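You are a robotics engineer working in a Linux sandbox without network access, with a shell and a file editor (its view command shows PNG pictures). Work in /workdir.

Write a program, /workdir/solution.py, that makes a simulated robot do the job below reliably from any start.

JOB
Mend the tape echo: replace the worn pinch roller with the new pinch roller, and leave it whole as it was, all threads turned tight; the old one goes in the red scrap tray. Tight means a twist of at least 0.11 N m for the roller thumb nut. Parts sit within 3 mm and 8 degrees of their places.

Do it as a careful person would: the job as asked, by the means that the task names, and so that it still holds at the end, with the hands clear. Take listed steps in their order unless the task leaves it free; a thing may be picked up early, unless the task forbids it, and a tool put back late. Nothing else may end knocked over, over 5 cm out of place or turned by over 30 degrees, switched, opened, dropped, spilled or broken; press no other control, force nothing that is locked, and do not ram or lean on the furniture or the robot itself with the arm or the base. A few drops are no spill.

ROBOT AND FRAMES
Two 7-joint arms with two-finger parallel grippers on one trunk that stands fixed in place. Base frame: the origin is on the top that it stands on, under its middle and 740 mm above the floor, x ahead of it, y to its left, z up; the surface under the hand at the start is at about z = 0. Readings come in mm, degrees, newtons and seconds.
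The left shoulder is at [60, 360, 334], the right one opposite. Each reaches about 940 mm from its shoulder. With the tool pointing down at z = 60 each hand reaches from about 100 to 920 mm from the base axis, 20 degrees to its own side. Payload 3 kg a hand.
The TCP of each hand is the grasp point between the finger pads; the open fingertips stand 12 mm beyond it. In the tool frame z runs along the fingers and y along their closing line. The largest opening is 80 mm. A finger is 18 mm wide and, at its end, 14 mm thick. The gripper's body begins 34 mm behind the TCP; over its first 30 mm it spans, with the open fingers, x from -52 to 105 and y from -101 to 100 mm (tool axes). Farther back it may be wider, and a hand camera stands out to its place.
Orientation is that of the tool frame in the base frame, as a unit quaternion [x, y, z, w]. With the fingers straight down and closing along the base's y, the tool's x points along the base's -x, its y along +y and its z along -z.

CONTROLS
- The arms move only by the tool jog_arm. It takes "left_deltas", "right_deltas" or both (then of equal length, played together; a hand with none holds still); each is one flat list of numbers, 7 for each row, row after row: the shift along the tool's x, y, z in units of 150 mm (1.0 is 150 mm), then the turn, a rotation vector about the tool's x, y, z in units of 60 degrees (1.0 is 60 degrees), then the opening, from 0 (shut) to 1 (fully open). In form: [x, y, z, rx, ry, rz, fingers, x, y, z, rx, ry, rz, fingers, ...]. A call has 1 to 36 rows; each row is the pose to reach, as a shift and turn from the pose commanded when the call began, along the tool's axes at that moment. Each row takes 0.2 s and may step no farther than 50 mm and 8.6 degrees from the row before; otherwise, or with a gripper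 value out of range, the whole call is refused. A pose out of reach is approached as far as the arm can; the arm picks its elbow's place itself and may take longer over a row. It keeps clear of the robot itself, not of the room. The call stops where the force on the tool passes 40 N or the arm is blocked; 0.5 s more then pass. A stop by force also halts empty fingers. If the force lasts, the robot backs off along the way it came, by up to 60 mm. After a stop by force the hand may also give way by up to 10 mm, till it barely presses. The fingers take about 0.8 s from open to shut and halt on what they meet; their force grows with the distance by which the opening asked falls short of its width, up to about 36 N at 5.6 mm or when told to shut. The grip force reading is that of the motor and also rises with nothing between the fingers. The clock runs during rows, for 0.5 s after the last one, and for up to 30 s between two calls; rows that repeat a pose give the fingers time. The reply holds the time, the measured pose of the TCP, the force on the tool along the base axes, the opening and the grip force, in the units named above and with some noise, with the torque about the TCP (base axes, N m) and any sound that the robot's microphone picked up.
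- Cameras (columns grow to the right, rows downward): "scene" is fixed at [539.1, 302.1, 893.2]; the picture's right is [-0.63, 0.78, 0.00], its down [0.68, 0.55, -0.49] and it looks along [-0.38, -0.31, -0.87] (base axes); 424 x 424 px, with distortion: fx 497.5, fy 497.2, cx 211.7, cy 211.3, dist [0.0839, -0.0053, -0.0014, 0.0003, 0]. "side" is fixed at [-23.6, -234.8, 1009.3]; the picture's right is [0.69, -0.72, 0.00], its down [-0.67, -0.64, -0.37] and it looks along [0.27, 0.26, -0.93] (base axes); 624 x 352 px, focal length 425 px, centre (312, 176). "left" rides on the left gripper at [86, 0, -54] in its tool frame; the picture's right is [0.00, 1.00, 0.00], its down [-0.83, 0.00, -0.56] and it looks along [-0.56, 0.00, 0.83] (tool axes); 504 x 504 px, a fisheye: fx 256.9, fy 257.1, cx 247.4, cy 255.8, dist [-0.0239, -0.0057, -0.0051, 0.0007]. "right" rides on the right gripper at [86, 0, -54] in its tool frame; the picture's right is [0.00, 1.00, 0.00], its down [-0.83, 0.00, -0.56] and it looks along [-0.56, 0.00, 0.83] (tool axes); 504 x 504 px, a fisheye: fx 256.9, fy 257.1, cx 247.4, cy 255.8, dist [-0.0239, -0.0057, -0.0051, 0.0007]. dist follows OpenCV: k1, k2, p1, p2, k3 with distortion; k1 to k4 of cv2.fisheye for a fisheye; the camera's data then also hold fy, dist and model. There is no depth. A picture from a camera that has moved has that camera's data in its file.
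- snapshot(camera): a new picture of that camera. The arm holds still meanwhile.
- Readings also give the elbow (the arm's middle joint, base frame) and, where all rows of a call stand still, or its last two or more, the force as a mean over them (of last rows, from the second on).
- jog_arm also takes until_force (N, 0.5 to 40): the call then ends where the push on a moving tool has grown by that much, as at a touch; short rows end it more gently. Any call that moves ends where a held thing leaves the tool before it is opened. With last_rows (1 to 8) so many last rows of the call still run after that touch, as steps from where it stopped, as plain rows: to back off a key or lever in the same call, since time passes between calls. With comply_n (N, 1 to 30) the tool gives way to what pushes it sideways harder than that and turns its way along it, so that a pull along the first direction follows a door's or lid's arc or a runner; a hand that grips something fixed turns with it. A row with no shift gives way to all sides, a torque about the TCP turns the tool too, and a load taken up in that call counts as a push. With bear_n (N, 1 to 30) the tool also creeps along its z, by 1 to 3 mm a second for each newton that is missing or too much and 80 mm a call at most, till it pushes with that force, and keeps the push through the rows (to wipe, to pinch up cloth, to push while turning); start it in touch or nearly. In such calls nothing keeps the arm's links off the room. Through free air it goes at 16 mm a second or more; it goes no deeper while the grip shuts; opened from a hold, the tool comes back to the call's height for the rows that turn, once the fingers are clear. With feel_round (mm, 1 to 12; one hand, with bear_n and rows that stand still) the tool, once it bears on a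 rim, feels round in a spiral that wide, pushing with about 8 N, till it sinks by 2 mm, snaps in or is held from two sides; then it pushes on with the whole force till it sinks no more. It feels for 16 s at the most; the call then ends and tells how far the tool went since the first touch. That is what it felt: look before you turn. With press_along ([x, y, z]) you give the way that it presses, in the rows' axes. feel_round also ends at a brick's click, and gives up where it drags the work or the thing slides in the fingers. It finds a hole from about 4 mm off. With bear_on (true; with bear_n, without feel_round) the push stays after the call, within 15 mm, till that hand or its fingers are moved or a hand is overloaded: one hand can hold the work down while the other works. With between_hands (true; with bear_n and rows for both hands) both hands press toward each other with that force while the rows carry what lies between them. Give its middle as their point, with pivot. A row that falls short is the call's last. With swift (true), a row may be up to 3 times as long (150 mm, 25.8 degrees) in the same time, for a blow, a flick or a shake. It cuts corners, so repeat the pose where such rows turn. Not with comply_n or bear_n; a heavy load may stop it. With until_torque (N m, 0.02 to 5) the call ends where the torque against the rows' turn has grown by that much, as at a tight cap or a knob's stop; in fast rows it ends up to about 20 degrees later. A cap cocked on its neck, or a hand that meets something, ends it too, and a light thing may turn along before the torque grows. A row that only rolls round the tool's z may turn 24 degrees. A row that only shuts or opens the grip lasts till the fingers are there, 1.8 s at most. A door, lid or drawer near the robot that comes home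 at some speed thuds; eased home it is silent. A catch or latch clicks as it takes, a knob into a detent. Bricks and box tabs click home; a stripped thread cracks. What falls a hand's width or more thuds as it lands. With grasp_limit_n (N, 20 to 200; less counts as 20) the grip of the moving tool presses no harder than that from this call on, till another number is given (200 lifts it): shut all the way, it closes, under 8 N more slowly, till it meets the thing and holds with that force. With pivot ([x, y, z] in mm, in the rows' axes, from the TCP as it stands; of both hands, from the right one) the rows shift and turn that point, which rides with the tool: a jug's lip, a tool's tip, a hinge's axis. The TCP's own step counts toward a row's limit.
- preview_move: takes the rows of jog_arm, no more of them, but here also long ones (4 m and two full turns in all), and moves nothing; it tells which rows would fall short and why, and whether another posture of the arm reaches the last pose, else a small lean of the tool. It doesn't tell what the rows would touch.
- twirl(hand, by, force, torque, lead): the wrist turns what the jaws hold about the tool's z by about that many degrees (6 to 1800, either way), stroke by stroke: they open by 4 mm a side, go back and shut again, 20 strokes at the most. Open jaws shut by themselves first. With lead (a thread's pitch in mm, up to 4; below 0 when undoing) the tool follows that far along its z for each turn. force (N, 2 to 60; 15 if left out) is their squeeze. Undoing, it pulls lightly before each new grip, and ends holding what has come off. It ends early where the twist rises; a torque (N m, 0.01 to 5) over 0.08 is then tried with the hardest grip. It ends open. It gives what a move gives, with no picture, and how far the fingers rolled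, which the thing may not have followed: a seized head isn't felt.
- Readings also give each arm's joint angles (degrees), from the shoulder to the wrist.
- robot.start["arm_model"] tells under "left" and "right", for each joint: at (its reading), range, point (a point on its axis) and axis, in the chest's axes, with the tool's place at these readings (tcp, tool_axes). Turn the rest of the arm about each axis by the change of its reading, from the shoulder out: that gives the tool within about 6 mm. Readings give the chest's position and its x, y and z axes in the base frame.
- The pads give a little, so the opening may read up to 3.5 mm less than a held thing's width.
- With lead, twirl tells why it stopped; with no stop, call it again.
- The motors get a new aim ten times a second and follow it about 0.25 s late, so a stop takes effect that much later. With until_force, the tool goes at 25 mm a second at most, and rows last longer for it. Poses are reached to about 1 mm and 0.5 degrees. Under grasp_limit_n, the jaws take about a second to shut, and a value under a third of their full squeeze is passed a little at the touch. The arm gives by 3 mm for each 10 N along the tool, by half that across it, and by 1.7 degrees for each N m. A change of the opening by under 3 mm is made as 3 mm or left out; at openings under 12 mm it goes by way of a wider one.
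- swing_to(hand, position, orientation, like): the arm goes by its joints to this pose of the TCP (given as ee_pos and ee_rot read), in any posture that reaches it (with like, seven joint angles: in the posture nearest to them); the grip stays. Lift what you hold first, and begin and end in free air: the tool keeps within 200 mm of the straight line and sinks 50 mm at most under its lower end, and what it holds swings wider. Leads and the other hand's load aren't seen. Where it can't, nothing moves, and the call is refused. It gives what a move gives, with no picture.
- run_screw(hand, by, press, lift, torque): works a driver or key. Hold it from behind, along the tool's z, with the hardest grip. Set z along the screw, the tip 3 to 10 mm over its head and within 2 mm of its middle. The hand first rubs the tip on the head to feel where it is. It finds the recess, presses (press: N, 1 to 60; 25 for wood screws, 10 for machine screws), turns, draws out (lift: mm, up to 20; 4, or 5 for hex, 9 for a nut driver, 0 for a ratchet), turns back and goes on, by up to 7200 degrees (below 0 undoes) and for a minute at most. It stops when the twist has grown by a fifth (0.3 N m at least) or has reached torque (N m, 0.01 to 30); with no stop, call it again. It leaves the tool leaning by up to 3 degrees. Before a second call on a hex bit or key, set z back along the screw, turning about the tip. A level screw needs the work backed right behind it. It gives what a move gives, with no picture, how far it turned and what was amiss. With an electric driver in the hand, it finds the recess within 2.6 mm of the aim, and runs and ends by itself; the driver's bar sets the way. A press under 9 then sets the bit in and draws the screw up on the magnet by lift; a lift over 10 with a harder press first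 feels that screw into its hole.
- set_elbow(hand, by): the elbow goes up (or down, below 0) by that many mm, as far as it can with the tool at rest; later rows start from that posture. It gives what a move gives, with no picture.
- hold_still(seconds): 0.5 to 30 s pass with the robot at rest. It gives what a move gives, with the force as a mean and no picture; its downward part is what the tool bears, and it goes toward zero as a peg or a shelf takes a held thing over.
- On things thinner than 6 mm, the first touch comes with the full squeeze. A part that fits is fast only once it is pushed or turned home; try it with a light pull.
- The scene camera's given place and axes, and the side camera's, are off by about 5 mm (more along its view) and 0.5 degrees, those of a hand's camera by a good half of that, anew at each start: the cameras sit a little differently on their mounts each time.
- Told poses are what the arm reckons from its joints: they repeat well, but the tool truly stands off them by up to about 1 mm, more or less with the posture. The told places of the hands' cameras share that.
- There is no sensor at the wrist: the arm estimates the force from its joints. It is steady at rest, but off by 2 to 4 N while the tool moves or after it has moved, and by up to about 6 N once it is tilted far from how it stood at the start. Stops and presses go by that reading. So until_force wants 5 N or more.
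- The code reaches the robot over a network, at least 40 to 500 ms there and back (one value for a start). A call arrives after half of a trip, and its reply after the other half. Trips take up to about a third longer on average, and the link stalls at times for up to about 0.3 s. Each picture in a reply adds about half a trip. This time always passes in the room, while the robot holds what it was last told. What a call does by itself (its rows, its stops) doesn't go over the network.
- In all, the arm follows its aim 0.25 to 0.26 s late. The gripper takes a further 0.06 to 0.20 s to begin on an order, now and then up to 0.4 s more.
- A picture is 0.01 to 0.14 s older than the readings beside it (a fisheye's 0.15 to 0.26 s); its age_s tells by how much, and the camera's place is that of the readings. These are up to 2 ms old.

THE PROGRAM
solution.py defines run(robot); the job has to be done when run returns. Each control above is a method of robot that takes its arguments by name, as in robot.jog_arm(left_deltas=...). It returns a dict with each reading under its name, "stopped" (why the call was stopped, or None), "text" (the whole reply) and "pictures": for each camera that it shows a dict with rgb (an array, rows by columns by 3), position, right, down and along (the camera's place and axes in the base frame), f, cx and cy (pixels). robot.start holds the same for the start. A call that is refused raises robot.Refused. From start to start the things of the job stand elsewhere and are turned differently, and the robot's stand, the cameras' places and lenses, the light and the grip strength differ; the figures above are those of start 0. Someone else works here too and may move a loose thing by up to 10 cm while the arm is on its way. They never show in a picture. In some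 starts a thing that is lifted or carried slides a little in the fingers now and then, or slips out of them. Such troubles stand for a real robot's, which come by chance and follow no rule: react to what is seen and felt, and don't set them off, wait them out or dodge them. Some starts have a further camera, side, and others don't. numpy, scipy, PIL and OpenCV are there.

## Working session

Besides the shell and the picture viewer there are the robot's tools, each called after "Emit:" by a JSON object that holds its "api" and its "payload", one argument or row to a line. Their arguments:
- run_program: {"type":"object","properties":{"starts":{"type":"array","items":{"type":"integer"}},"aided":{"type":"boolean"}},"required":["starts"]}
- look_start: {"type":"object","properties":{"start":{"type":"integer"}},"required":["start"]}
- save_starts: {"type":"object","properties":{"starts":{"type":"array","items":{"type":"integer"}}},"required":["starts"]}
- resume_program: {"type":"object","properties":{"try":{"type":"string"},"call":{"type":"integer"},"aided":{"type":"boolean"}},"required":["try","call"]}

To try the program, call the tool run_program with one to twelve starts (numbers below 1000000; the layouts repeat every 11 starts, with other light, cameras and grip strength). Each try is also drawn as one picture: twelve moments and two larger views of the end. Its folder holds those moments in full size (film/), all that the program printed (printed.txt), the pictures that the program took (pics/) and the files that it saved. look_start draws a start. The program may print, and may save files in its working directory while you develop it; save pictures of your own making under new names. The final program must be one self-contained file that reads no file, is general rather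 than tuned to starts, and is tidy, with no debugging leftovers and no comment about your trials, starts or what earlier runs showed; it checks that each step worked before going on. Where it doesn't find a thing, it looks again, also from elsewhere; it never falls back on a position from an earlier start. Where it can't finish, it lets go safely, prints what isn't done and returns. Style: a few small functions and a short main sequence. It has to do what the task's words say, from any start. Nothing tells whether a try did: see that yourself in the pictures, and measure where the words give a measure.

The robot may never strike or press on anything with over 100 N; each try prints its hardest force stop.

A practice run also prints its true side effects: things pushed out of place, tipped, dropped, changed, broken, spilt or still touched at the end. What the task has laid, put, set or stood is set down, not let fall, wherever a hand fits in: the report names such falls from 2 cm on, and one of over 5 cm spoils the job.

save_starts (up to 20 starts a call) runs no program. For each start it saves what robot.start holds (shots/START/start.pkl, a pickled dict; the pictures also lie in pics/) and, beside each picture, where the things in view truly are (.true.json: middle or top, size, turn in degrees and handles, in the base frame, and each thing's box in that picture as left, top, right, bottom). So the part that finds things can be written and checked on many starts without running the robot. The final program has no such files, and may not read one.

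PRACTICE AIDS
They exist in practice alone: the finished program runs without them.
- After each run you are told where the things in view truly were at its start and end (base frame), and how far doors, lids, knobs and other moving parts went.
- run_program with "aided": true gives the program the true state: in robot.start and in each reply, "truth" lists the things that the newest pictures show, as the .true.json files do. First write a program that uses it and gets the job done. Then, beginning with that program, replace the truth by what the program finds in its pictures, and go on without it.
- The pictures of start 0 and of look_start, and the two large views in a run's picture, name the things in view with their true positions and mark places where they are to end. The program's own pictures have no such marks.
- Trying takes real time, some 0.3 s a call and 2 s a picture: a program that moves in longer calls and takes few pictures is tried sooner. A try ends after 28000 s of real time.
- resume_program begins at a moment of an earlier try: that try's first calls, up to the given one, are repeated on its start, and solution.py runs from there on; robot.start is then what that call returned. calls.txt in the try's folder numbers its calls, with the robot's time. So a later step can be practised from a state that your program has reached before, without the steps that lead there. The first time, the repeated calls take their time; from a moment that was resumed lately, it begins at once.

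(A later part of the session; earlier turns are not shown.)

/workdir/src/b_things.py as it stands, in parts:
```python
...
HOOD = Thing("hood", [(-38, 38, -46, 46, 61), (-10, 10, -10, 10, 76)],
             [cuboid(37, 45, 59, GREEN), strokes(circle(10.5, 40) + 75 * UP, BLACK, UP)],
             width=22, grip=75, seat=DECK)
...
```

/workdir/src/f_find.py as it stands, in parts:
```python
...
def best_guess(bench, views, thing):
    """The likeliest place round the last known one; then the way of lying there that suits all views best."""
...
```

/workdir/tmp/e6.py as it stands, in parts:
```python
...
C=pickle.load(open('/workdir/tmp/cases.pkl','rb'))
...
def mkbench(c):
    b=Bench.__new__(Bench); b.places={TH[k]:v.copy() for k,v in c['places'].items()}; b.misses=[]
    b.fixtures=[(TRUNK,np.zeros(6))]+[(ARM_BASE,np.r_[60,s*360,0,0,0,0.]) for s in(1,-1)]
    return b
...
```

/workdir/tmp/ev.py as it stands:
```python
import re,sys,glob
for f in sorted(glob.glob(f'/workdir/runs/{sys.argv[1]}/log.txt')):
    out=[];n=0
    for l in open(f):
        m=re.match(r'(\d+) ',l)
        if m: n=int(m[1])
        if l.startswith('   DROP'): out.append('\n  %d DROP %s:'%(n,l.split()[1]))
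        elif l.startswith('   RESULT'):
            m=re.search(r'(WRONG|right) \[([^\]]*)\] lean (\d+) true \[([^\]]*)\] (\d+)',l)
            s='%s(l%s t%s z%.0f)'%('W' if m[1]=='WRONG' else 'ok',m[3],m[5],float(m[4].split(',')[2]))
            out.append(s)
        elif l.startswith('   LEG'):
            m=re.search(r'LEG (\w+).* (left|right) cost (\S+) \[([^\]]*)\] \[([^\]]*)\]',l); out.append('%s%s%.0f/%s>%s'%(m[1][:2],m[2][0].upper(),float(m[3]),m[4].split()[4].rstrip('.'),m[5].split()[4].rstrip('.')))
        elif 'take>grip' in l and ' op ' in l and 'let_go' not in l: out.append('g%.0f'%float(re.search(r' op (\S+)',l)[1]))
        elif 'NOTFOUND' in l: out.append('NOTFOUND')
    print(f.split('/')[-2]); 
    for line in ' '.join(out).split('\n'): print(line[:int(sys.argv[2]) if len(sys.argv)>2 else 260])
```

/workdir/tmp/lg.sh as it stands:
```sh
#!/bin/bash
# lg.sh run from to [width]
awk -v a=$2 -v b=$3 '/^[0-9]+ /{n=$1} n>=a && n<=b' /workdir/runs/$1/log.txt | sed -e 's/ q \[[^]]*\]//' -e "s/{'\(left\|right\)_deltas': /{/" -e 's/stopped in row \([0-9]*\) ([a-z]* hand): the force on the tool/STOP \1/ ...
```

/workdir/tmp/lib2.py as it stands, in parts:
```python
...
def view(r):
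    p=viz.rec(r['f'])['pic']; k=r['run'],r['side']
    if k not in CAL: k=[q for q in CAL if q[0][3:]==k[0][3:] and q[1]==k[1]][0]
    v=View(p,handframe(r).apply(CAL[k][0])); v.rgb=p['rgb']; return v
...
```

Emit:
{"api": "run_program", "payload": {
  "starts": [82,83,84,85,86,87,88,89,90,91,92,93],
  "aided": true
}}

```text
start 82: the simulator could not run this start; take another

start 83: the simulator could not run this start; take another

start 84: the program ran to its end; ended at 1670 s after 666 calls; force stops 0; side effects: none; picture: runs/017_start84/film.png
truly, at the start (base frame, mm): tape echo middle [294.0, -243.0, 55.0], turned -85.0 degrees; new pinch roller middle [206.0, -556.0, 8.0], turned 21.0 degrees; green roller hood middle [283.0, -310.0, 101.0], turned -85.0 degrees; red scrap tray inside top [187.0, -2.0, 4.0], turned -63.0 degrees; tape echo leaflet middle [596.0, -281.0, 133.0], turned -90.0 degrees
truly, at the end (base frame, mm): tape echo middle [294.0, -243.0, 55.0], turned -85.0 degrees; green roller hood middle [283.0, -309.0, 101.0], turned -85.0 degrees; worn pinch roller middle [191.0, -1.0, 12.0], turned -85.0 degrees; red scrap tray inside top [187.0, -2.0, 4.0], turned -63.0 degrees

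start 85: the simulator could not run this start; take another

start 86: the program did not end by itself; ended at 97 s after 48 calls; force stops 0; side effects: none; picture: runs/017_start86/film.png
truly, at the start (base frame, mm): tape echo middle [284.0, -148.0, 55.0], turned -82.0 degrees; new pinch roller middle [121.0, -71.0, 8.0], turned 126.0 degrees; green roller hood middle [277.0, -215.0, 101.0], turned -82.0 degrees; red scrap tray inside top [93.0, 150.0, 4.0], turned -92.0 degrees; tape echo leaflet middle [542.0, -30.0, 133.0], turned -87.0 degrees; enamel mug middle [350.0, -550.0, 40.0], turned -102.0 degrees; duct tape middle [520.0, -480.0, 24.0], turned -105.0 degrees
truly, at the end (base frame, mm): tape echo middle [284.0, -148.0, 55.0], turned -82.0 degrees; new pinch roller middle [121.0, -71.0, 8.0], turned 126.0 degrees; white roller washer middle [271.0, -216.0, 96.0], turned -82.0 degrees; roller thumb nut middle [271.0, -216.0, 107.0], turned -82.0 degrees; green roller hood middle [252.0, -462.0, 38.0], turned 111.0 degrees; worn pinch roller middle [271.0, -216.0, 84.0], turned -82.0 degrees; red scrap tray inside top [93.0, 150.0, 4.0], turned -92.0 degrees; enamel mug middle [360.0, -572.0, 40.0], turned -102.0 degrees; duct tape middle [520.0, -480.0, 24.0], turned -105.0 degrees; tape echo leaflet middle [542.0, -30.0, 133.0], turned -87.0 degrees

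start 87: the simulator could not run this start; take another

start 88: the simulator could not run this start; take another

start 89: the program ran to its end; ended at 1461 s after 577 calls; force stops 2, the hardest at 40 N; side effects: none; picture: runs/017_start89/film.png
truly, at the start (base frame, mm): tape echo middle [246.0, 23.0, 55.0], turned -74.0 degrees; new pinch roller middle [204.0, -281.0, 8.0], turned 53.0 degrees; green roller hood middle [248.0, -44.0, 101.0], turned -74.0 degrees; red scrap tray inside top [274.0, 339.0, 4.0], turned -101.0 degrees; duct tape middle [520.0, -380.0, 24.0], turned -105.0 degrees; tape echo leaflet middle [560.0, 70.0, 133.0], turned -89.0 degrees; pen pot middle [510.0, 470.0, 49.0], turned -71.0 degrees; enamel mug middle [350.0, -450.0, 40.0], turned -102.0 degrees
truly, at the end (base frame, mm): tape echo middle [246.0, 23.0, 55.0], turned -74.0 degrees; new pinch roller middle [243.0, -45.0, 84.0], turned 22.0 degrees; white roller washer middle [242.0, -45.0, 96.0], turned -124.0 degrees; roller thumb nut middle [322.0, -7.0, 78.0], turned -158.0 degrees; green roller hood middle [325.0, -190.0, 38.0], turned -74.0 degrees; worn pinch roller middle [276.0, 344.0, 12.0], turned -74.0 degrees; red scrap tray inside top [274.0, 340.0, 4.0], turned -101.0 degrees
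Stopped: the thumb nut does not get to its place. Not done: thumb nut on and tight, hood on.

start 90: the program did not end by itself; ended at 77 s after 42 calls; force stops 0; side effects: none; picture: runs/017_start90/film.png
truly, at the start (base frame, mm): tape echo middle [271.0, 105.0, 55.0], turned -84.0 degrees; new pinch roller middle [116.0, 8.0, 8.0], turned -71.0 degrees; green roller hood middle [262.0, 39.0, 101.0], turned -84.0 degrees; red scrap tray inside top [246.0, 380.0, 4.0], turned -91.0 degrees; tape echo leaflet middle [513.0, 77.0, 133.0], turned -89.0 degrees; pen pot middle [510.0, 520.0, 49.0], turned -71.0 degrees; red scrap tray middle [246.0, 380.0, 18.0], turned -91.0 degrees; insulating tape middle [330.0, 600.0, 10.0], turned -76.0 degrees
truly, at the end (base frame, mm): tape echo middle [271.0, 105.0, 55.0], turned -84.0 degrees; new pinch roller middle [116.0, 8.0, 8.0], turned -71.0 degrees; white roller washer middle [256.0, 38.0, 96.0], turned -84.0 degrees; roller thumb nut middle [256.0, 38.0, 107.0], turned -84.0 degrees; green roller hood middle [241.0, -299.0, 38.0], turned 17.0 degrees; worn pinch roller middle [256.0, 38.0, 84.0], turned -84.0 degrees; red scrap tray inside top [246.0, 380.0, 4.0], turned -91.0 degrees; enamel mug middle [350.0, -400.0, 40.0], turned -102.0 degrees; duct tape middle [520.0, -330.0, 24.0], turned -105.0 degrees; tape echo leaflet middle [513.0, 77.0, 133.0], turned -89.0 degrees

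start 91: the program ran to its end; ended at 1834 s after 681 calls; force stops 0; side effects: none; picture: runs/017_start91/film.png
truly, at the start (base frame, mm): tape echo middle [288.0, -97.0, 55.0], turned -119.0 degrees; new pinch roller middle [431.0, -325.0, 8.0], turned -70.0 degrees; green roller hood middle [243.0, -147.0, 101.0], turned -119.0 degrees; red scrap tray inside top [278.0, 183.0, 4.0], turned -74.0 degrees; tape echo leaflet middle [599.0, -102.0, 133.0], turned -96.0 degrees; enamel mug middle [400.0, -600.0, 40.0], turned -102.0 degrees; duct tape middle [570.0, -530.0, 24.0], turned -105.0 degrees; red scrap tray middle [278.0, 183.0, 18.0], turned -74.0 degrees; pen pot middle [560.0, 320.0, 49.0], turned -71.0 degrees
truly, at the end (base frame, mm): tape echo middle [288.0, -97.0, 55.0], turned -119.0 degrees; new pinch roller middle [237.0, -144.0, 84.0], turned 132.0 degrees; green roller hood middle [243.0, -147.0, 101.0], turned 61.0 degrees; worn pinch roller middle [279.0, 184.0, 12.0], turned -119.0 degrees; red scrap tray inside top [278.0, 184.0, 4.0], turned -74.0 degrees

start 92: the program ran to its end; ended at 1512 s after 511 calls; force stops 2, the hardest at 40 N; side effects: none; picture: runs/017_start92/film.png
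truly, at the start (base frame, mm): tape echo middle [270.0, 69.0, 55.0], turned -75.0 degrees; new pinch roller middle [173.0, -266.0, 8.0], turned -114.0 degrees; green roller hood middle [272.0, 2.0, 101.0], turned -75.0 degrees; red scrap tray inside top [254.0, 391.0, 4.0], turned -103.0 degrees; tape echo leaflet middle [590.0, 159.0, 133.0], turned -85.0 degrees; pen pot middle [560.0, 520.0, 49.0], turned -71.0 degrees; duct tape middle [570.0, -330.0, 24.0], turned -105.0 degrees; red scrap tray middle [254.0, 391.0, 18.0], turned -103.0 degrees; enamel mug middle [400.0, -400.0, 40.0], turned -102.0 degrees
truly, at the end (base frame, mm): tape echo middle [270.0, 69.0, 55.0], turned -75.0 degrees; new pinch roller middle [173.0, -266.0, 8.0], turned -114.0 degrees; white roller washer middle [290.0, 52.0, 71.0], turned 137.0 degrees; roller thumb nut middle [344.0, 35.0, 78.0], turned 106.0 degrees; green roller hood middle [385.0, -130.0, 38.0], turned -75.0 degrees; worn pinch roller middle [266.0, 1.0, 84.0], turned -74.0 degrees; red scrap tray inside top [254.0, 391.0, 4.0], turned -103.0 degrees
Stopped: the washer does not get to its place. Not done: washer off, worn roller into the tray, new roller on, washer on, thumb nut on and tight, hood on.

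start 93: the program did not end by itself; ended at 80 s after 42 calls; force stops 0; side effects: none; picture: runs/017_start93/film.png
truly, at the start (base frame, mm): tape echo middle [223.0, -35.0, 55.0], turned -92.0 degrees; new pinch roller middle [294.0, -244.0, 8.0], turned -51.0 degrees; green roller hood middle [204.0, -100.0, 101.0], turned -92.0 degrees; red scrap tray inside top [247.0, 264.0, 4.0], turned -108.0 degrees; duct tape middle [570.0, -430.0, 24.0], turned -105.0 degrees; enamel mug middle [400.0, -500.0, 40.0], turned -102.0 degrees; tape echo leaflet middle [483.0, -48.0, 133.0], turned -94.0 degrees; pen pot middle [560.0, 420.0, 49.0], turned -71.0 degrees
truly, at the end (base frame, mm): tape echo middle [223.0, -35.0, 55.0], turned -92.0 degrees; new pinch roller middle [294.0, -244.0, 8.0], turned -51.0 degrees; white roller washer middle [198.0, -100.0, 96.0], turned -91.0 degrees; roller thumb nut middle [198.0, -100.0, 107.0], turned -92.0 degrees; green roller hood middle [365.0, -79.0, 40.0], turned -92.0 degrees; worn pinch roller middle [198.0, -99.0, 84.0], turned -91.0 degrees; red scrap tray inside top [247.0, 264.0, 4.0], turned -108.0 degrees; tape echo leaflet middle [487.0, -48.0, 133.0], turned -94.0 degrees; enamel mug middle [400.0, -500.0, 40.0], turned -102.0 degrees; duct tape middle [570.0, -430.0, 24.0], turned -105.0 degrees
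```

```bash
cd /workdir; ls runs | grep 017; for s in 86 90 93 82 83; do echo == $s; cat runs/017_start$s/printed.txt 2>/dev/null | tail -5; tail -4 runs/017_start$s/log.txt 2>/dev/null | cut -c1-200; done; free -m; cat /sys/fs/cgroup/memory.max /sys/fs/cgroup/memory.peak /sys/fs/cgroup/memory.events 2>/dev/null; dmesg 2>/dev/null | tail -5
```

```text
017_start82
017_start83
017_start84
017_start85
017_start86
017_start87
017_start88
017_start89
017_start90
017_start91
017_start92
017_start93
== 86
45 preview {'right_deltas': 9} ok
46 t94 search>search>views_round>travel jog_a r {'right_deltas': 1} [ 361.8 -249.7  199.8] y7.7 p-20.1 op 79.9 g 0.2 F [0.8, 0.7, -1.6] q [  7 -16  11 155   8  61   5]  
47 t97 search>search>views_round>travel jog_a r {'right_deltas': 8} [ 380.9 -389.2  200.7] y7.1 p-20.1 op 79.9 g 0.0 F [-0.9, 0.1, -0.5] q [ -4 -16   1 154  -4  61  -8]  
48 snap right search>search>search>views_round ('search', 'hood', array([ 311.9, -327.3,    0. ,    7.4,    0. ,    0. ]), array([ 269.2, -214.4,    0. ,    7.4,    0. ,    0. ]), {'hood': array([ 311
== 90
39 preview {'left_deltas': 7} ok
40 t75 search>search>views_round>travel jog_a l {'left_deltas': 1} [ 226.5 -148.3  199.2] y-64.3 p-19.9 op 36.0 g 0.1 F [1.7, -0.8, -0.1] q [ 37  22  37 112 -10  70  15]  
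41 t77 search>search>views_round>travel jog_a l {'left_deltas': 6} [ 327.9 -199.1  200.1] y-64.2 p-20.0 op 36.0 g 0.2 F [0.7, 0.1, -0.8] q [ 40  36  31  89 -16  80  10]  
42 snap left search>search>search>views_round ('search', 'hood', array([263.3, -64. ,   0. ,   5.8,   0. ,   0. ]), array([255.3,  39.1,   0. ,   5.8,   0. ,   0. ]), {'hood': array([263.3, -64. ,   0
== 93
40 t78 search>search>views_round>travel jog_a l {'left_deltas': 1} [ 225.6 -106.9  199.5] y-62.6 p-19.9 op 36.0 g 0.0 F [0.1, 0.7, -1.2] q [ 19  19  53 121 -13  68  18]  
41 t80 search>search>views_round>travel jog_a l {'left_deltas': 6} [ 329.6 -153.2  199.1] y-62.2 p-20.1 op 36.0 g 0.1 F [0.7, -0.4, 0.8] q [ 24  33  44 100 -21  77  14]  
42 snap left search>search>search>views_round ('search', 'hood', array([259.9, -21. ,   0. ,  -2.4,   0. ,   0. ]), array([197.6, -98.6,   0. ,  -2.4,   0. ,   0. ]), {'hood': array([259.9, -21. ,   0
      M tape echo 3 views 30000 score 0.83 [197.8 -98.7   0.   -2.1   0.    0. ] err [-0.9  0.5  0.  -0.1] tilt 0 4.4s
== 82
      M hood 3 views 3000 score 0.62 [276.6 -13.2  70.   -4.3   3.2  83.2] err [12.6 -0.2 -2.  -2.3] tilt 0  <<<< 1.5s
      M hood 3 views 3000 score 0.66 [ 260.1  -12.8   67.6   -2.5   -6.7 -150.2] err [-3.9  0.2 -4.4 -0.5] tilt 0  <<<< 1.5s
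      M hood 3 views 1 score 0.99 [ 264.1  -13.7   72.  -181.9    0.     0. ] err [   0.1   -0.7    0.  -179.9] tilt 0 0.1s
   RESULT hood right [ 0.1 -0.7  0. ] lean 0 true [264.0, -13.0, 110.0] 0
== 83
40 t80 search>search>views_round>travel jog_a l {'left_deltas': 1} [214.7 -61.5 200.4] y-60.7 p-20.1 op 35.9 g 0.1 F [0.0, 1.3, -1.5] q [ 57   5  12 131   2  64   7]  
41 t82 search>search>views_round>travel jog_a l {'left_deltas': 6} [ 319.9 -106.9  199.2] y-61.2 p-20.3 op 35.9 g 0.1 F [-3.3, 0.9, -1.3] q [ 56  18   6 112  -2  70   1]  
42 snap left search>search>search>views_round ('search', 'hood', array([246.8,  24.9,   0. ,  -9.9,   0. ,   0. ]), array([182.2, -47.5,   0. ,  -9.9,   0. ,   0. ]), {'hood': array([246.8,  24.9,   0
      M tape echo 3 views 30000 score 0.58 [180.3 -46.3   0.   -9.8   0.    0. ] err [-0.8 -0.1  0.   0.2] tilt 0 4.3s
               total        used        free      shared  buff/cache   available
Mem:            3984         339        3593          13         281        3645
Swap:              0           0           0
```

```bash
cd /workdir; python tmp/ev.py "017_*" 420
```

```text
017_start82
hoL2/0>0 g21 
  25 DROP hood: ok(l0 t0 z110)
017_start83
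hoL2/0>0 g21 
  25 DROP hood:
017_start84
hoL1/0>0 g21 
  25 DROP hood: ok(l4 t5 z105) hoL1/0>0 g21 thL0/0>0 g24 
  81 DROP thumb: ok(l19 t159 z72) thL2/-30>0 g24 waL0/0>0 g25 woL0/0>0 g37 neR2/-30>-30 g36 ok(l0 t0 z8) neR2/-30>-30 g37 neL0/0>0 g36 neL0/0>0 g37 ok(l0 t0 z80) neL0/0>0 g37 
  265 DROP new: ok(l72 t73 z83) neL4/30>-30 ok(l72 t73 z83) neL7/0>-45 g38 neL0/0>0 g37 neL0/0>0 g37 waL0/0>0 g25 
  407 DROP washer: ok(l5 t0 z72) waL6/0>0 g27 
  441 DROP washer: ok(l4 t0 z72) waL6/0>0 g31 ok(l0 t0 z72) waL1/0>0 g25 thL0/0>0 g24 thR4/-45>30 g25 thL2/15>-45 g24 thL0/0>0 g24 
  592 DROP thumb: ok(l0 t0 z78) thL0/0>0 g24 hoL0/0>0 g21
017_start85
hoL1/0>0 g21 
  25 DROP hood:
017_start86
hoL2/0>0 g21 
  25 DROP hood:
017_start87
hoL1/0>0 g21 
  25 DROP hood:
017_start88
hoL1/0>0 g21 
  25 DROP hood:
017_start89
hoL1/0>0 g21 
  25 DROP hood: ok(l5 t5 z105) hoL1/0>0 g21 thL0/0>0 g24 
  71 DROP thumb: W(l0 t90 z74) thL0/0>0 thL0/0>0 g6 ok(l86 t90 z74) thL3/0>-45 g23 waL0/0>0 g25 woR1/0>0 g37 neL1/0>0 g37 
  186 DROP new: ok(l0 t0 z8) neL1/0>0 ok(l0 t0 z8) neL0/0>0 g37 neL0/0>0 g37 waL0/0>0 g25 thL0/0>0 g23 
  296 DROP thumb: W(l0 t90 z84) thL0/0>0 g0 W(l0 t90 z84) thL0/0>0 thL0/0>0 g0 W(l0 t90 z84) thL0/0>0 thL0/0>0 g6 W(l0 t90 z84) thL3/-30>-30 thL1/0>0 thL3/-30>-30 thL6/0>0 W(l69 t90 z84) thL4/-15>-45 thL4/0>-45 thL5/-30>-45 thL4/0>-30 thL4/15>-15 W(l68 t90 z84) thL2/30>-15 W(l63 t90 z84) thL1/0>-45 thL1/0>-30 thL2/30>0 thR2/-45>0 thR6/-15>0 thL3/-15>-15 thL4/-45>-45 g37 ok(l93 t90 z84) thR2/15>-45 g23
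017_start90
hoL1/0>0 g21 
  25 DROP hood:
017_start91
hoL1/0>0 g21 thL0/0>0 g24 waL0/0>0 g27 woL1/0>0 g36 
  82 DROP worn: ok(l0 t0 z84) woL1/0>0 g36 woR1/0>0 g36 neR1/0>0 g37 
  148 DROP new: W(l0 t0 z8) neL0/0>0 g36 neL0/0>0 g36 neL0/0>0 g36 neL0/0>0 g36 neL0/0>0 g36 waL0/0>0 g27 
  279 DROP washer: W(l0 t0 z76) waL1/0>0 g27 
  305 DROP washer: ok(l16 t165 z69) waL1/15>0 g25 waL0/0>0 g27 waL0/0>0 g27 waL0/0>0 g27 waL0/0>0 g27 thL0/0>0 g24 
  432 DROP thumb: ok(l34 t146 z74) thL2/30>0 g23 thL0/0>0 g24 thL4/-45>30 g25 thL1/-30>30 g24 thL0/0>0 g24 
  542 DROP thumb: ok(l0 t0 z78) thL0/0>0 g25 hoL0/0>0 g21 
  590 DROP hood: ok(l90 t90 z46) hoR2/30>-30 g21 ok(l0 t0 z38) hoL0/0>0 g21
017_start92
hoR1/0>0 g21 thR0/0>0 g23 waR0/0>0 g27 
  62 DROP washer: ok(l22 t159 z71) waR6/0>0 ok(l22 t159 z71) waR6/0>0 ok(l21 t159 z71) waR6/0>0 ok(l22 t159 z71) waR6/0>0 ok(l21 t159 z71) waR6/0>0 ok(l21 t159 z71) waR6/0>0 ok(l22 t159 z71) waR7/0>0 ok(l19 t159 z71) waR7/0>0 W(l0 t159 z71) waR0/0>0 W(l0 t159 z71) g0 W(l63 t159 z71) waR1/15>-30 g0 W(l81 t159 z71) waR7/-45>15 waR6/-45>15 waR7/-45>15 waR7/-45>15 waR7/-45>15 waR7/-45>15 ok(l26 t159 z71) waR7/0>0 W(l0 t1
017_start93
hoL2/0>0 g21 
  25 DROP hood:
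```

```bash
cd /workdir/tmp; cat > mem.py <<'E'
from e6 import *
import resource
c=C[22]; b=mkbench(c); V=[view(r) for r in c['recs']]
print('before',resource.getrusage(0).ru_maxrss/1024); t=time.time()
print(best_guess(b,V[:3],HOOD)); print('after',resource.getrusage(0).ru_maxrss/1024,time.time()-t)
E
OMP_NUM_THREADS=1 python mem.py; cd ..; tmp/lg.sh 017_start91 165 215 175 | grep -vE "preview|views_round|make_way| T |3000 score|60000 score" | cut -c1-175
```

```text
before 181.31640625
(np.float64(0.9761997620347566), array([ 257.59, -294.4 ,    0.64,   83.69,  -22.09, -149.78]))
after 635.22265625 24.69273328781128
 M new roller 3 views 1 score 0.90 [ 409.2 -231.4 0. -4.1 0. 0. ] err [-20.8 92.6 0. 0. ] tilt 0 <<<< 0.1s
 RESULT new roller WRONG [-20.8 92.6 0. ] lean 0 true [430.0, -324.0, 8.0] 0
 LEG new roller seat left cost 0.30 [ 409.2 -231.4 14. -228. 0. ] [ 237.4 -143.6 90. -228. 0. ] [ 237.4 -143.6 76. -28.8 0. 0. ] 1.0s
169 t529 take>reach>travel l {1} [340. 388.5 620.3] y-0.1 p0.1 op 51.3 g 0.1 F [-0.2, -0.8, -0.4] 
170 t534 take>reach>travel l {22} [374.7 72. 324.7] y-116.5 p-0.1 op 51.3 g 0.1 F [-1.4, -3.1, 1.7] 
171 t539 take>reach>travel l {21} [ 408.1 -231.3 144.8] y131.8 p0.4 op 51.3 g 0.0 F [0.8, -1.0, 1.4] 
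172 t544 take>reach>lower l {21, uf: 12} [ 409. -231.7 44.6] y131.9 p-0.2 op 51.3 g 0.0 F [2.0, -1.8, 2.3] 
173 snap left take>find>find ('find', 'new roller', array([ 409.2, -231.4, 0. , -4.1, 0. , 0. ]), array([ 237.4, -143.6, 0. , -28.8, 0. , 0. ]))
 M new roller 1 views 169 score 0.72 [ 408.6 -232.5 0. -4.1 0. 0. ] err [-21.4 91.5 0. 0. ] tilt 0 <<<< 0.1s
174 t546 take>reach>lower l {1, uf: 12} [ 407.8 -232.9 44.1] y131.9 p-0.2 op 51.3 g 0.0 F [0.9, -2.3, 2.4] 
175 t548 take>lower l {7, uf: 12} [ 408.5 -232.3 14.2] y131.9 p-0.1 op 51.3 g 0.0 F [-0.8, -1.5, -0.3] 
176 t550 take>grip l {2} [ 408.8 -232.7 14.6] y132.0 p0.0 op 36.3 g 33.9 F [-1.5, -0.8, -1.8] 
177 t552 deliver>put>put>travel l {2} [ 408.4 -232.3 41.8] y132.0 p0.1 op 36.3 g 33.3 F [0.0, -2.5, 0.4] 
178 t555 deliver>put>put>travel l {13} [ 237. -143.3 137.3] y131.8 p-0.0 op 36.3 g 34.0 F [1.0, -1.6, -1.8] 
179 snap left put>aimed>find>find ('find', 'tape echo', array([ 237.4, -143.6, 0. , -28.8, 0. , 0. ]), array([ 237.4, -143.6, 0. , -28.8, 0. , 0. ]))
 M tape echo 1 views 845 score 0.68 [ 237.5 -143.9 0. -28.4 0. 0. ] err [ 0.2 -0.7 0. 0.6] tilt 0 0.3s
180 t557 deliver>put>put>travel l {1} [ 237.5 -143.5 137.5] y132.0 p0.1 op 36.3 g 34.0 F [0.8, -1.8, -1.2] 
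181 t558 deliver>put>put>travel l {3} [ 237.7 -144.4 135.2] y132.5 p-0.1 op 36.3 g 33.8 F [-0.1, 0.5, 0.2] 
182 t561 put>slide_on>set_down>lower l {22, uf: 6} [ 237.8 -143.9 122.3] y132.5 p-0.1 op 36.3 g 33.6 F [-1.2, -0.5, 2.8] STOP 8 changed by as much as was asked
183 t562 put>slide_on>set_down>lower l {17, uf: 6} [ 237.8 -143.8 122. ] y132.5 p-0.1 op 36.3 g 34.3 F [-0.8, -0.5, 1.3] STOP 3 changed by as much as was asked
184 t564 deliver>travel l {2} [ 237.1 -144.2 138.6] y132.5 p0.2 op 36.3 g 33.7 F [0.4, -0.5, -0.7] 
185 t567 deliver>travel l {13} [ 409.3 -232.9 42.3] y132.0 p-0.2 op 36.3 g 34.1 F [-1.3, -2.9, 0.9] 
186 t571 deliver>set_down>lower l {15, uf: 6} [ 408.7 -232.8 14.4] y131.9 p-0.1 op 36.3 g 34.0 F [0.0, -1.6, 1.3] STOP 14 changed by as much as was asked
187 t572 deliver>set_down>lower l {4, uf: 6} [ 408.7 -232.5 14.4] y132.0 p-0.2 op 36.3 g 34.0 F [0.4, -0.9, 0.7] STOP 3 changed by as much as was asked
188 t573 deliver>let_go>grip l {2} [ 408.7 -232.6 14.3] y131.8 p0.1 op 51.3 g 0.0 F [-0.3, -2.8, 0.3] 
189 t575 deliver>let_go l {4} [ 408.8 -232.3 44.1] y131.8 p0.1 op 51.3 g 0.0 F [-1.9, -3.4, 1.4] 
190 t576 deliver>let_go>lift_elbow set_e l {'by': 300} [ 408.9 -232.4 44. ] y131.8 p0.1 op 51.3 g 0.1 F [-1.8, -3.3, 1.4] 
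191 snap left deliver>find>find ('find', 'new roller', array([ 408.6, -232.5, 0. , -4.1, 0. , 0. ]), array([ 237.5, -143.9, 0. , -28.4, 0. , 0. ]))
 M new roller 1 views 169 score 0.69 [ 407.2 -233.2 0. -4.1 0. 0. ] err [-1.8 -0.2 0. 0. ] tilt 180 0.2s
 LEG new roller seat left cost 0.04 [ 407.2 -233.2 14. -228. 0. ] [ 237.5 -143.9 90. -228. 0. ] [ 237.5 -143.9 76. -28.4 0. 0. ] 1.0s
193 t579 take>reach>lower l {1, uf: 12} [ 407.4 -232.9 44.4] y132.5 p-0.2 op 51.3 g 0.1 F [0.9, -1.1, 0.5] 
194 snap left take>find>find ('find', 'new roller', array([ 407.2, -233.2, 0. , -4.1, 0. , 0. ]), array([ 237.5, -143.9, 0. , -28.4, 0. , 0. ]))
 M new roller 1 views 169 score 0.72 [ 407.2 -233.5 0. -4.1 0. 0. ] err [-1.8 -0.5 0. 0. ] tilt 180 0.2s
195 t581 take>reach>lower l {1, uf: 12} [ 407.1 -234. 43.8] y131.8 p-0.1 op 51.3 g 0.0 F [0.0, -0.8, -0.7] 
196 t583 take>lower l {6, uf: 12} [ 407.1 -233.6 14.4] y131.8 p-0.2 op 51.3 g 0.1 F [-0.1, -2.1, 1.2] 
197 t584 take>grip l {2} [ 407. -233.5 14.4] y131.8 p0.1 op 36.3 g 33.8 F [0.3, -0.2, 0.6] 
198 t586 deliver>put>put>travel l {2} [ 407.1 -233.3 43.7] y131.8 p0.1 op 36.3 g 34.0 F [-0.5, -0.5, -0.8] 
199 t589 deliver>put>put>travel l {12} [ 237.3 -144.3 137.5] y132.5 p0.1 op 36.3 g 34.2 F [0.1, -2.4, 0.3] 
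200 snap left put>aimed>find>find ('find', 'tape echo', array([ 237.5, -143.9, 0. , -28.4, 0. , 0. ]), array([ 237.5, -143.9, 0. , -28.4, 0. , 0. ]))
 M tape echo 1 views 845 score 0.69 [ 237.2 -143.8 0. -28.4 0. 0. ] err [-0.1 -0.6 0. 0.6] tilt 0 0.3s
201 t591 deliver>put>put>travel l {1} [ 237.4 -144.5 137.4] y132.5 p0.1 op 36.3 g 33.5 F [0.0, -2.3, 0.0] 
202 t592 deliver>put>put>travel l {3} [ 237.5 -144.4 135.4] y132.0 p0.1 op 36.3 g 34.4 F [1.0, -1.4, -0.8] 
203 t594 put>slide_on>set_down>lower l {22, uf: 6} [ 237.2 -144.4 123.2] y132.0 p-0.3 op 36.3 g 33.7 F [0.1, -1.6, 1.1] STOP 7 changed by as much as was asked
204 t596 put>slide_on>set_down>lower l {17, uf: 6} [ 237.2 -144.3 123. ] y132.0 p-0.3 op 36.3 g 34.3 F [0.1, -2.1, 0.7] STOP 3 changed by as much as was asked
205 t597 deliver>travel l {2} [ 236.8 -144.3 138.2] y131.9 p0.2 op 36.3 g 33.8 F [-0.5, -1.7, -2.0] 
206 t600 deliver>travel l {13} [ 406.4 -233.7 41.7] y131.9 p-0.2 op 36.3 g 33.7 F [-1.0, -1.5, 0.3] 
207 t604 deliver>set_down>lower l {15, uf: 6} [ 407.5 -233.9 14.5] y131.9 p-0.2 op 36.3 g 34.2 F [-0.6, -0.4, 0.4] STOP 14 changed by as much as was asked
208 t606 deliver>set_down>lower l {4, uf: 6} [ 407.3 -233.8 14.5] y131.9 p-0.2 op 36.3 g 33.6 F [-0.1, -0.2, -0.5] STOP 3 changed by as much as was asked
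209 t607 deliver>let_go>grip l {2} [ 407.3 -233.8 14.3] y131.9 p0.3 op 51.3 g 0.0 F [-0.9, -0.1, -0.8] 
210 t608 deliver>let_go l {4} [ 407.1 -233.2 43.8] y131.9 p0.3 op 51.3 g 0.0 F [-0.6, -2.3, -0.5] 
211 t610 deliver>let_go>lift_elbow set_e l {'by': 300} [ 406.9 -233.7 44. ] y131.9 p0.3 op 51.3 g 0.1 F [-1.3, -2.7, 0.1] 
212 snap left deliver>find>find ('find', 'new roller', array([ 407.2, -233.5, 0. , -4.1, 0. , 0. ]), array([ 237.2, -143.8, 0. , -28.4, 0. , 0. ]))
 M new roller 1 views 169 score 0.69 [ 406.2 -234.4 0. -4.1 0. 0. ] err [-0.8 -0.4 0. 0. ] tilt 180 0.2s
 LEG new roller seat left cost 0.05 [ 406.2 -234.4 14. -228. 0. ] [ 237.2 -143.8 90. -228. 0. ] [ 237.2 -143.8 76. -28.4 0. 0. ] 1.0s
214 t613 take>reach>lower l {1, uf: 12} [ 406. -234. 44.] y131.8 p-0.2 op 51.3 g 0.2 F [-0.2, -1.1, -1.7] 
215 snap left take>find>find ('find', 'new roller', array([ 406.2, -234.4, 0. , -4.1, 0. , 0. ]), array([ 237.2, -143.8, 0. , -28.4, 0. , 0. ]))
 M new roller 1 views 169 score 0.71 [ 406. -234.7 0. -4.1 0. 0. ] err [-1. -0.7 0. 0. ] tilt 180 0.2s
```

```bash
cd /workdir; tmp/lg.sh 017_start92 62 330 150 | grep -E "LEG|take>lower|RESULT|T washer" | cut -c1-150 | head -40;  tmp/lg.sh 017_start89 296 345 150 | grep -E "LEG|take>lower|RESULT|T thumb|M thumb" | cut -c1-150 | head -30
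```

```text
 T washer [266.0, 0.0, 96.0] yaw -75.0 tilt 0 [92.0, 100.0]
 T washer [290.0, 51.0, 71.0] yaw 137.0 tilt 159 [60.0, 81.0]
 RESULT washer right [ 0.5 0.2 -1.9] lean 22 true [290.0, 51.0, 71.0] 159
 LEG washer aside right cost 5.62 [290.5 51.2 77.9 80. 0. ] [326.8 95.3 85.5 80. 0. ] [326.8 95.3 72. 15.2 0. 0. ] 0.9s
86 t351 take>lower r {5, uf: 12} [290. 52. 84.3] y79.9 p-0.2 op 39.9 g 0.1 F [-2.5, -2.0, 2.8] STOP 5 changed by as much as was asked
 RESULT washer right [ 0.3 0.3 -2. ] lean 22 true [290.0, 51.0, 71.0] 159
 LEG washer aside right cost 5.66 [290.3 51.3 77.8 96. 0. ] [326.4 94.9 85.5 80. 0. ] [326.4 94.9 72. 15.3 0. 0. ] 0.9s
108 t406 take>lower r {5, uf: 12} [289.7 52.1 84.3] y96.2 p0.1 op 39.9 g 0.1 F [-2.6, -1.3, 0.6] STOP 5 passed its limit at 40 N (the readings are fro
 RESULT washer right [ 0.6 0.6 -1.7] lean 21 true [290.0, 51.0, 71.0] 159
 LEG washer aside right cost 5.88 [290.6 51.6 78.1 64. 0. ] [326.6 95.1 85.5 64. 0. ] [326.6 95.1 72. 15.2 0. 0. ] 1.0s
130 t461 take>lower r {5, uf: 12} [289.8 52.9 92.2] y63.9 p-0.1 op 39.9 g 0.4 F [-2.0, -1.1, 1.3] STOP 4 changed by as much as was asked
131 t462 take>lower r {3, uf: 12} [290.1 52.6 92.2] y63.9 p0.2 op 39.9 g 0.0 F [-1.6, -1.1, 0.8] STOP 2 changed by as much as was asked
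 RESULT washer right [ 0.5 0.4 -1.2] lean 22 true [290.0, 51.0, 71.0] 159
 LEG washer aside right cost 5.96 [290.5 51.4 78.6 112. 0. ] [326.5 94.8 85.5 80. 0. ] [326.5 94.8 72. 15.2 0. 0. ] 1.0s
153 t518 take>lower r {5, uf: 12} [289.9 52.6 84.5] y111.8 p0.1 op 39.9 g 0.0 F [-2.5, -0.3, 2.2] STOP 5 changed by as much as was asked
 RESULT washer right [ 0.5 0.3 -2.3] lean 21 true [290.0, 51.0, 71.0] 159
 LEG washer aside right cost 6.26 [290.5 51.3 77.5 48. 0. ] [326.6 94.5 85.5 52. 0. ] [326.6 94.5 72. 15.1 0. 0. ] 0.9s
175 t574 take>lower r {5, uf: 12} [290.4 52.3 92. ] y47.8 p0.0 op 39.9 g 0.0 F [-1.4, -2.4, 1.0] STOP 4 changed by as much as was asked
176 t576 take>lower r {3, uf: 12} [290.1 52.4 92.1] y47.9 p-0.0 op 39.9 g 0.1 F [-1.5, -1.2, 0.5] STOP 3 changed by as much as was asked
 T washer [290.0, 52.0, 71.0] yaw 137.0 tilt 159 [60.0, 81.0]
 RESULT washer right [ 0.5 -0.9 -2.7] lean 21 true [290.0, 52.0, 71.0] 159
 LEG washer aside right cost 6.34 [290.5 51.1 77.1 128. 0. ] [326.5 94.5 85.5 80. 0. ] [326.5 94.5 72. 15.2 0. 0. ] 0.9s
198 t632 take>lower r {5, uf: 12} [289.2 53. 84.3] y128.0 p-0.0 op 39.9 g 0.2 F [-1.7, 0.0, 1.8] STOP 5 changed by as much as was asked
 RESULT washer right [ 0.8 -0.5 -2.5] lean 22 true [290.0, 52.0, 71.0] 159
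 LEG washer aside right cost 6.74 [290.8 51.5 77.3 32. 0. ] [326.7 94.8 85.5 52. 0. ] [326.7 94.8 72. 15.3 0. 0. ] 0.8s
220 t687 take>lower r {5, uf: 12} [290.9 52.2 92.3] y31.9 p-0.1 op 39.9 g 0.0 F [-1.2, -3.1, 1.0] STOP 3 passed its limit at 40 N (the readings are fr
 RESULT washer right [ 0.7 -0.8 -3.3] lean 19 true [290.0, 52.0, 71.0] 159
 LEG washer aside right cost 6.55 [290.7 51.2 76.6 144. 0. ] [326.6 94.4 85.5 168. 0. ] [326.6 94.4 72. 15.2 0. 0. ] 0.9s
242 t743 take>lower r {5, uf: 12} [287.7 53.4 84. ] y143.8 p-0.2 op 39.9 g 0.3 F [0.4, -1.5, 2.2] STOP 5 changed by as much as was asked
 RESULT washer WRONG [ 54.8 -17.1 17. ] lean 0 true [290.0, 52.0, 71.0] 159
 LEG washer aside right cost 0.00 [344.8 34.9 97.5 60. 0. ] [326.5 94.6 85.5 60. 0. ] [326.5 94.6 72. 15.3 0. 0. ] 0.6s
 RESULT washer WRONG [ 55.2 -16.8 17. ] lean 0 true [290.0, 52.0, 71.0] 159
278 t844 take>lower r {5, uf: 12} [345.4 35.1 97.4] y60.1 p0.1 op 39.9 g 0.0 F [0.2, 0.0, 1.7] 
 RESULT washer WRONG [ 15. -59.6 10.3] lean 63 true [290.0, 52.0, 71.0] 159
 LEG washer aside right cost 1.40 [305. -7.6 87.7 -4. 15. ] [326.6 95.4 88.9 16. -30. ] [326.6 95.4 72. 15.1 0. 0. ] 0.8s
301 t902 take>lower r {5, uf: 12} [307. -12.6 86.7] y-4.0 p15.1 op 39.9 g 0.0 F [-1.5, -1.4, 2.3] 
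 RESULT washer WRONG [ 0.9 27.2 3.6] lean 81 true [290.0, 52.0, 71.0] 159
 LEG washer aside right cost 6.51 [290.9 79.2 79.7 104. -45. ] [326.7 94.8 87.7 84. 15. ] [326.7 94.8 72. 15.1 0. 0. ] 0.8s
 LEG washer aside right cost 6.48 [283.1 98.6 80. 100. -45. ] [326.7 94.8 87.7 84. 15. ] [326.7 94.8 72. 15.1 0. 0. ] 0.8s
 LEG washer aside right cost 6.52 [279.7 112. 79.2 100. -45. ] [326.7 94.8 87.7 84. 15. ] [326.7 94.8 72. 15.1 0. 0. ] 0.9s
 T thumb nut [322.0, -8.0, 78.0] yaw -74.0 tilt 0 [72.0, 84.0]
 T thumb nut [284.0, 30.0, 84.0] yaw -51.0 tilt 90 [72.0, 96.0]
 T thumb nut [284.0, 30.0, 84.0] yaw 26.0 tilt 90 [72.0, 96.0]
 M thumb nut 3 views 60000 score 0.64 [238.4 -46. 99.5 57.9 0.6 -5.2] err [-45.6 -76. 21.5 0. ] tilt 90 <<<< 11.8s
 M thumb nut 3 views 3000 score 0.52 [ 247.3 -42.4 100. -103.4 0. 0. ] err [-36.7 -72.4 22. 0. ] tilt 90 <<<< 0.5s
 M thumb nut 3 views 3000 score 0.49 [248.4 -60.3 106.4 80.6 -6.5 -29. ] err [-35.6 -90.3 28.4 0. ] tilt 90 <<<< 0.5s
 M thumb nut 3 views 3000 score 0.49 [248.4 -60.4 106.6 79. -6.5 -29.1] err [-35.6 -90.4 28.6 0. ] tilt 90 <<<< 0.5s
 M thumb nut 3 views 3000 score 0.48 [246.4 -57.7 107.2 95.9 15.8 -63.6] err [-37.6 -87.7 29.2 0. ] tilt 90 <<<< 0.6s
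 M thumb nut 3 views 3000 score 0.52 [245.7 -61.3 110.9 105.2 -95.5 -22.2] err [-38.3 -91.3 32.9 0. ] tilt 90 <<<< 0.6s
 M thumb nut 3 views 1 score 0.59 [ 247.3 -42.4 100. -103.4 0. 0. ] err [-36.7 -72.4 22. 0. ] tilt 90 <<<< 0.1s
 RESULT thumb nut WRONG [-36.7 -72.4 22. ] lean 0 true [284.0, 30.0, 84.0] 90
 LEG thumb nut seat left cost 0.10 [ 247.3 -42.4 113.5 -164. 0. ] [ 241.9 -44.3 114.5 -164. 0. ] [241.9 -44.3 101. 15.1 0. 0. ] 0.3s
 M thumb nut 1 views 169 score 0.62 [252.7 -42. 100. 76.6 0. 0. ] err [-31.3 -72. 22. 0. ] tilt 90 <<<< 0.1s
320 t824 take>lower l {6, uf: 12} [252.5 -41.8 113.1] y-163.7 p-0.1 op 37.8 g 0.1 F [3.6, -2.5, 1.0] 
 T thumb nut [284.0, 30.0, 84.0] yaw 23.0 tilt 90 [72.0, 96.0]
 T thumb nut [284.0, 30.0, 84.0] yaw 26.0 tilt 90 [72.0, 96.0]
 M thumb nut 3 views 60000 score 0.69 [239.1 -46.6 101. 233.5 4.9 -6.3] err [-44.9 -76.6 23. 0. ] tilt 90 <<<< 11.2s
 M thumb nut 3 views 3000 score 0.50 [239.3 -46.6 100. 268.6 0. 0. ] err [-44.7 -76.6 22. 0. ] tilt 90 <<<< 0.6s
 M thumb nut 3 views 3000 score 0.49 [260.1 -64.8 98.3 255.9 4.4 -4.7] err [-23.9 -94.8 20.3 0. ] tilt 90 <<<< 0.6s
 M thumb nut 3 views 3000 score 0.47 [244.1 -59.5 106.6 255.7 -0.3 32.8] err [-39.9 -89.5 28.6 0. ] tilt 90 <<<< 0.5s
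 M thumb nut 3 views 3000 score 0.49 [249.7 -59.3 108.6 281.7 16.5 -60.7] err [-34.3 -89.3 30.6 0. ] tilt 90 <<<< 0.5s
 M thumb nut 3 views 3000 score 0.51 [251.5 -61.4 106.6 206.4 -85. -39.9] err [-32.5 -91.4 28.6 0. ] tilt 90 <<<< 0.5s
 M thumb nut 3 views 1 score 0.61 [239.3 -46.6 100. 268.6 0. 0. ] err [-44.7 -76.6 22. 0. ] tilt 90 <<<< 0.1s
 RESULT thumb nut WRONG [-44.7 -76.6 22. ] lean 0 true [284.0, 30.0, 84.0] 90
 LEG thumb nut seat left cost 0.12 [ 239.3 -46.6 113.5 -148. 0. ] [ 241.9 -44.9 114.5 -148. 0. ] [241.9 -44.9 101. 15.3 0. 0. ] 0.3s
 M thumb nut 1 views 169 score 0.66 [247.8 -42.1 100. 88.6 0. 0. ] err [-36.2 -72.1 22. 0. ] tilt 90 <<<< 0.1s
 LEG thumb nut seat left cost 0.12 [ 247.8 -42.1 113.5 -148. 0. ] [ 241.9 -44.9 114.5 -148. 0. ] [241.9 -44.9 101. 15.3 0. 0. ] 0.4s
 M thumb nut 1 views 169 score 0.66 [251.6 -39.4 100. 88.6 0. 0. ] err [-32.4 -69.4 22. 0. ] tilt 90 <<<< 0.1s
```

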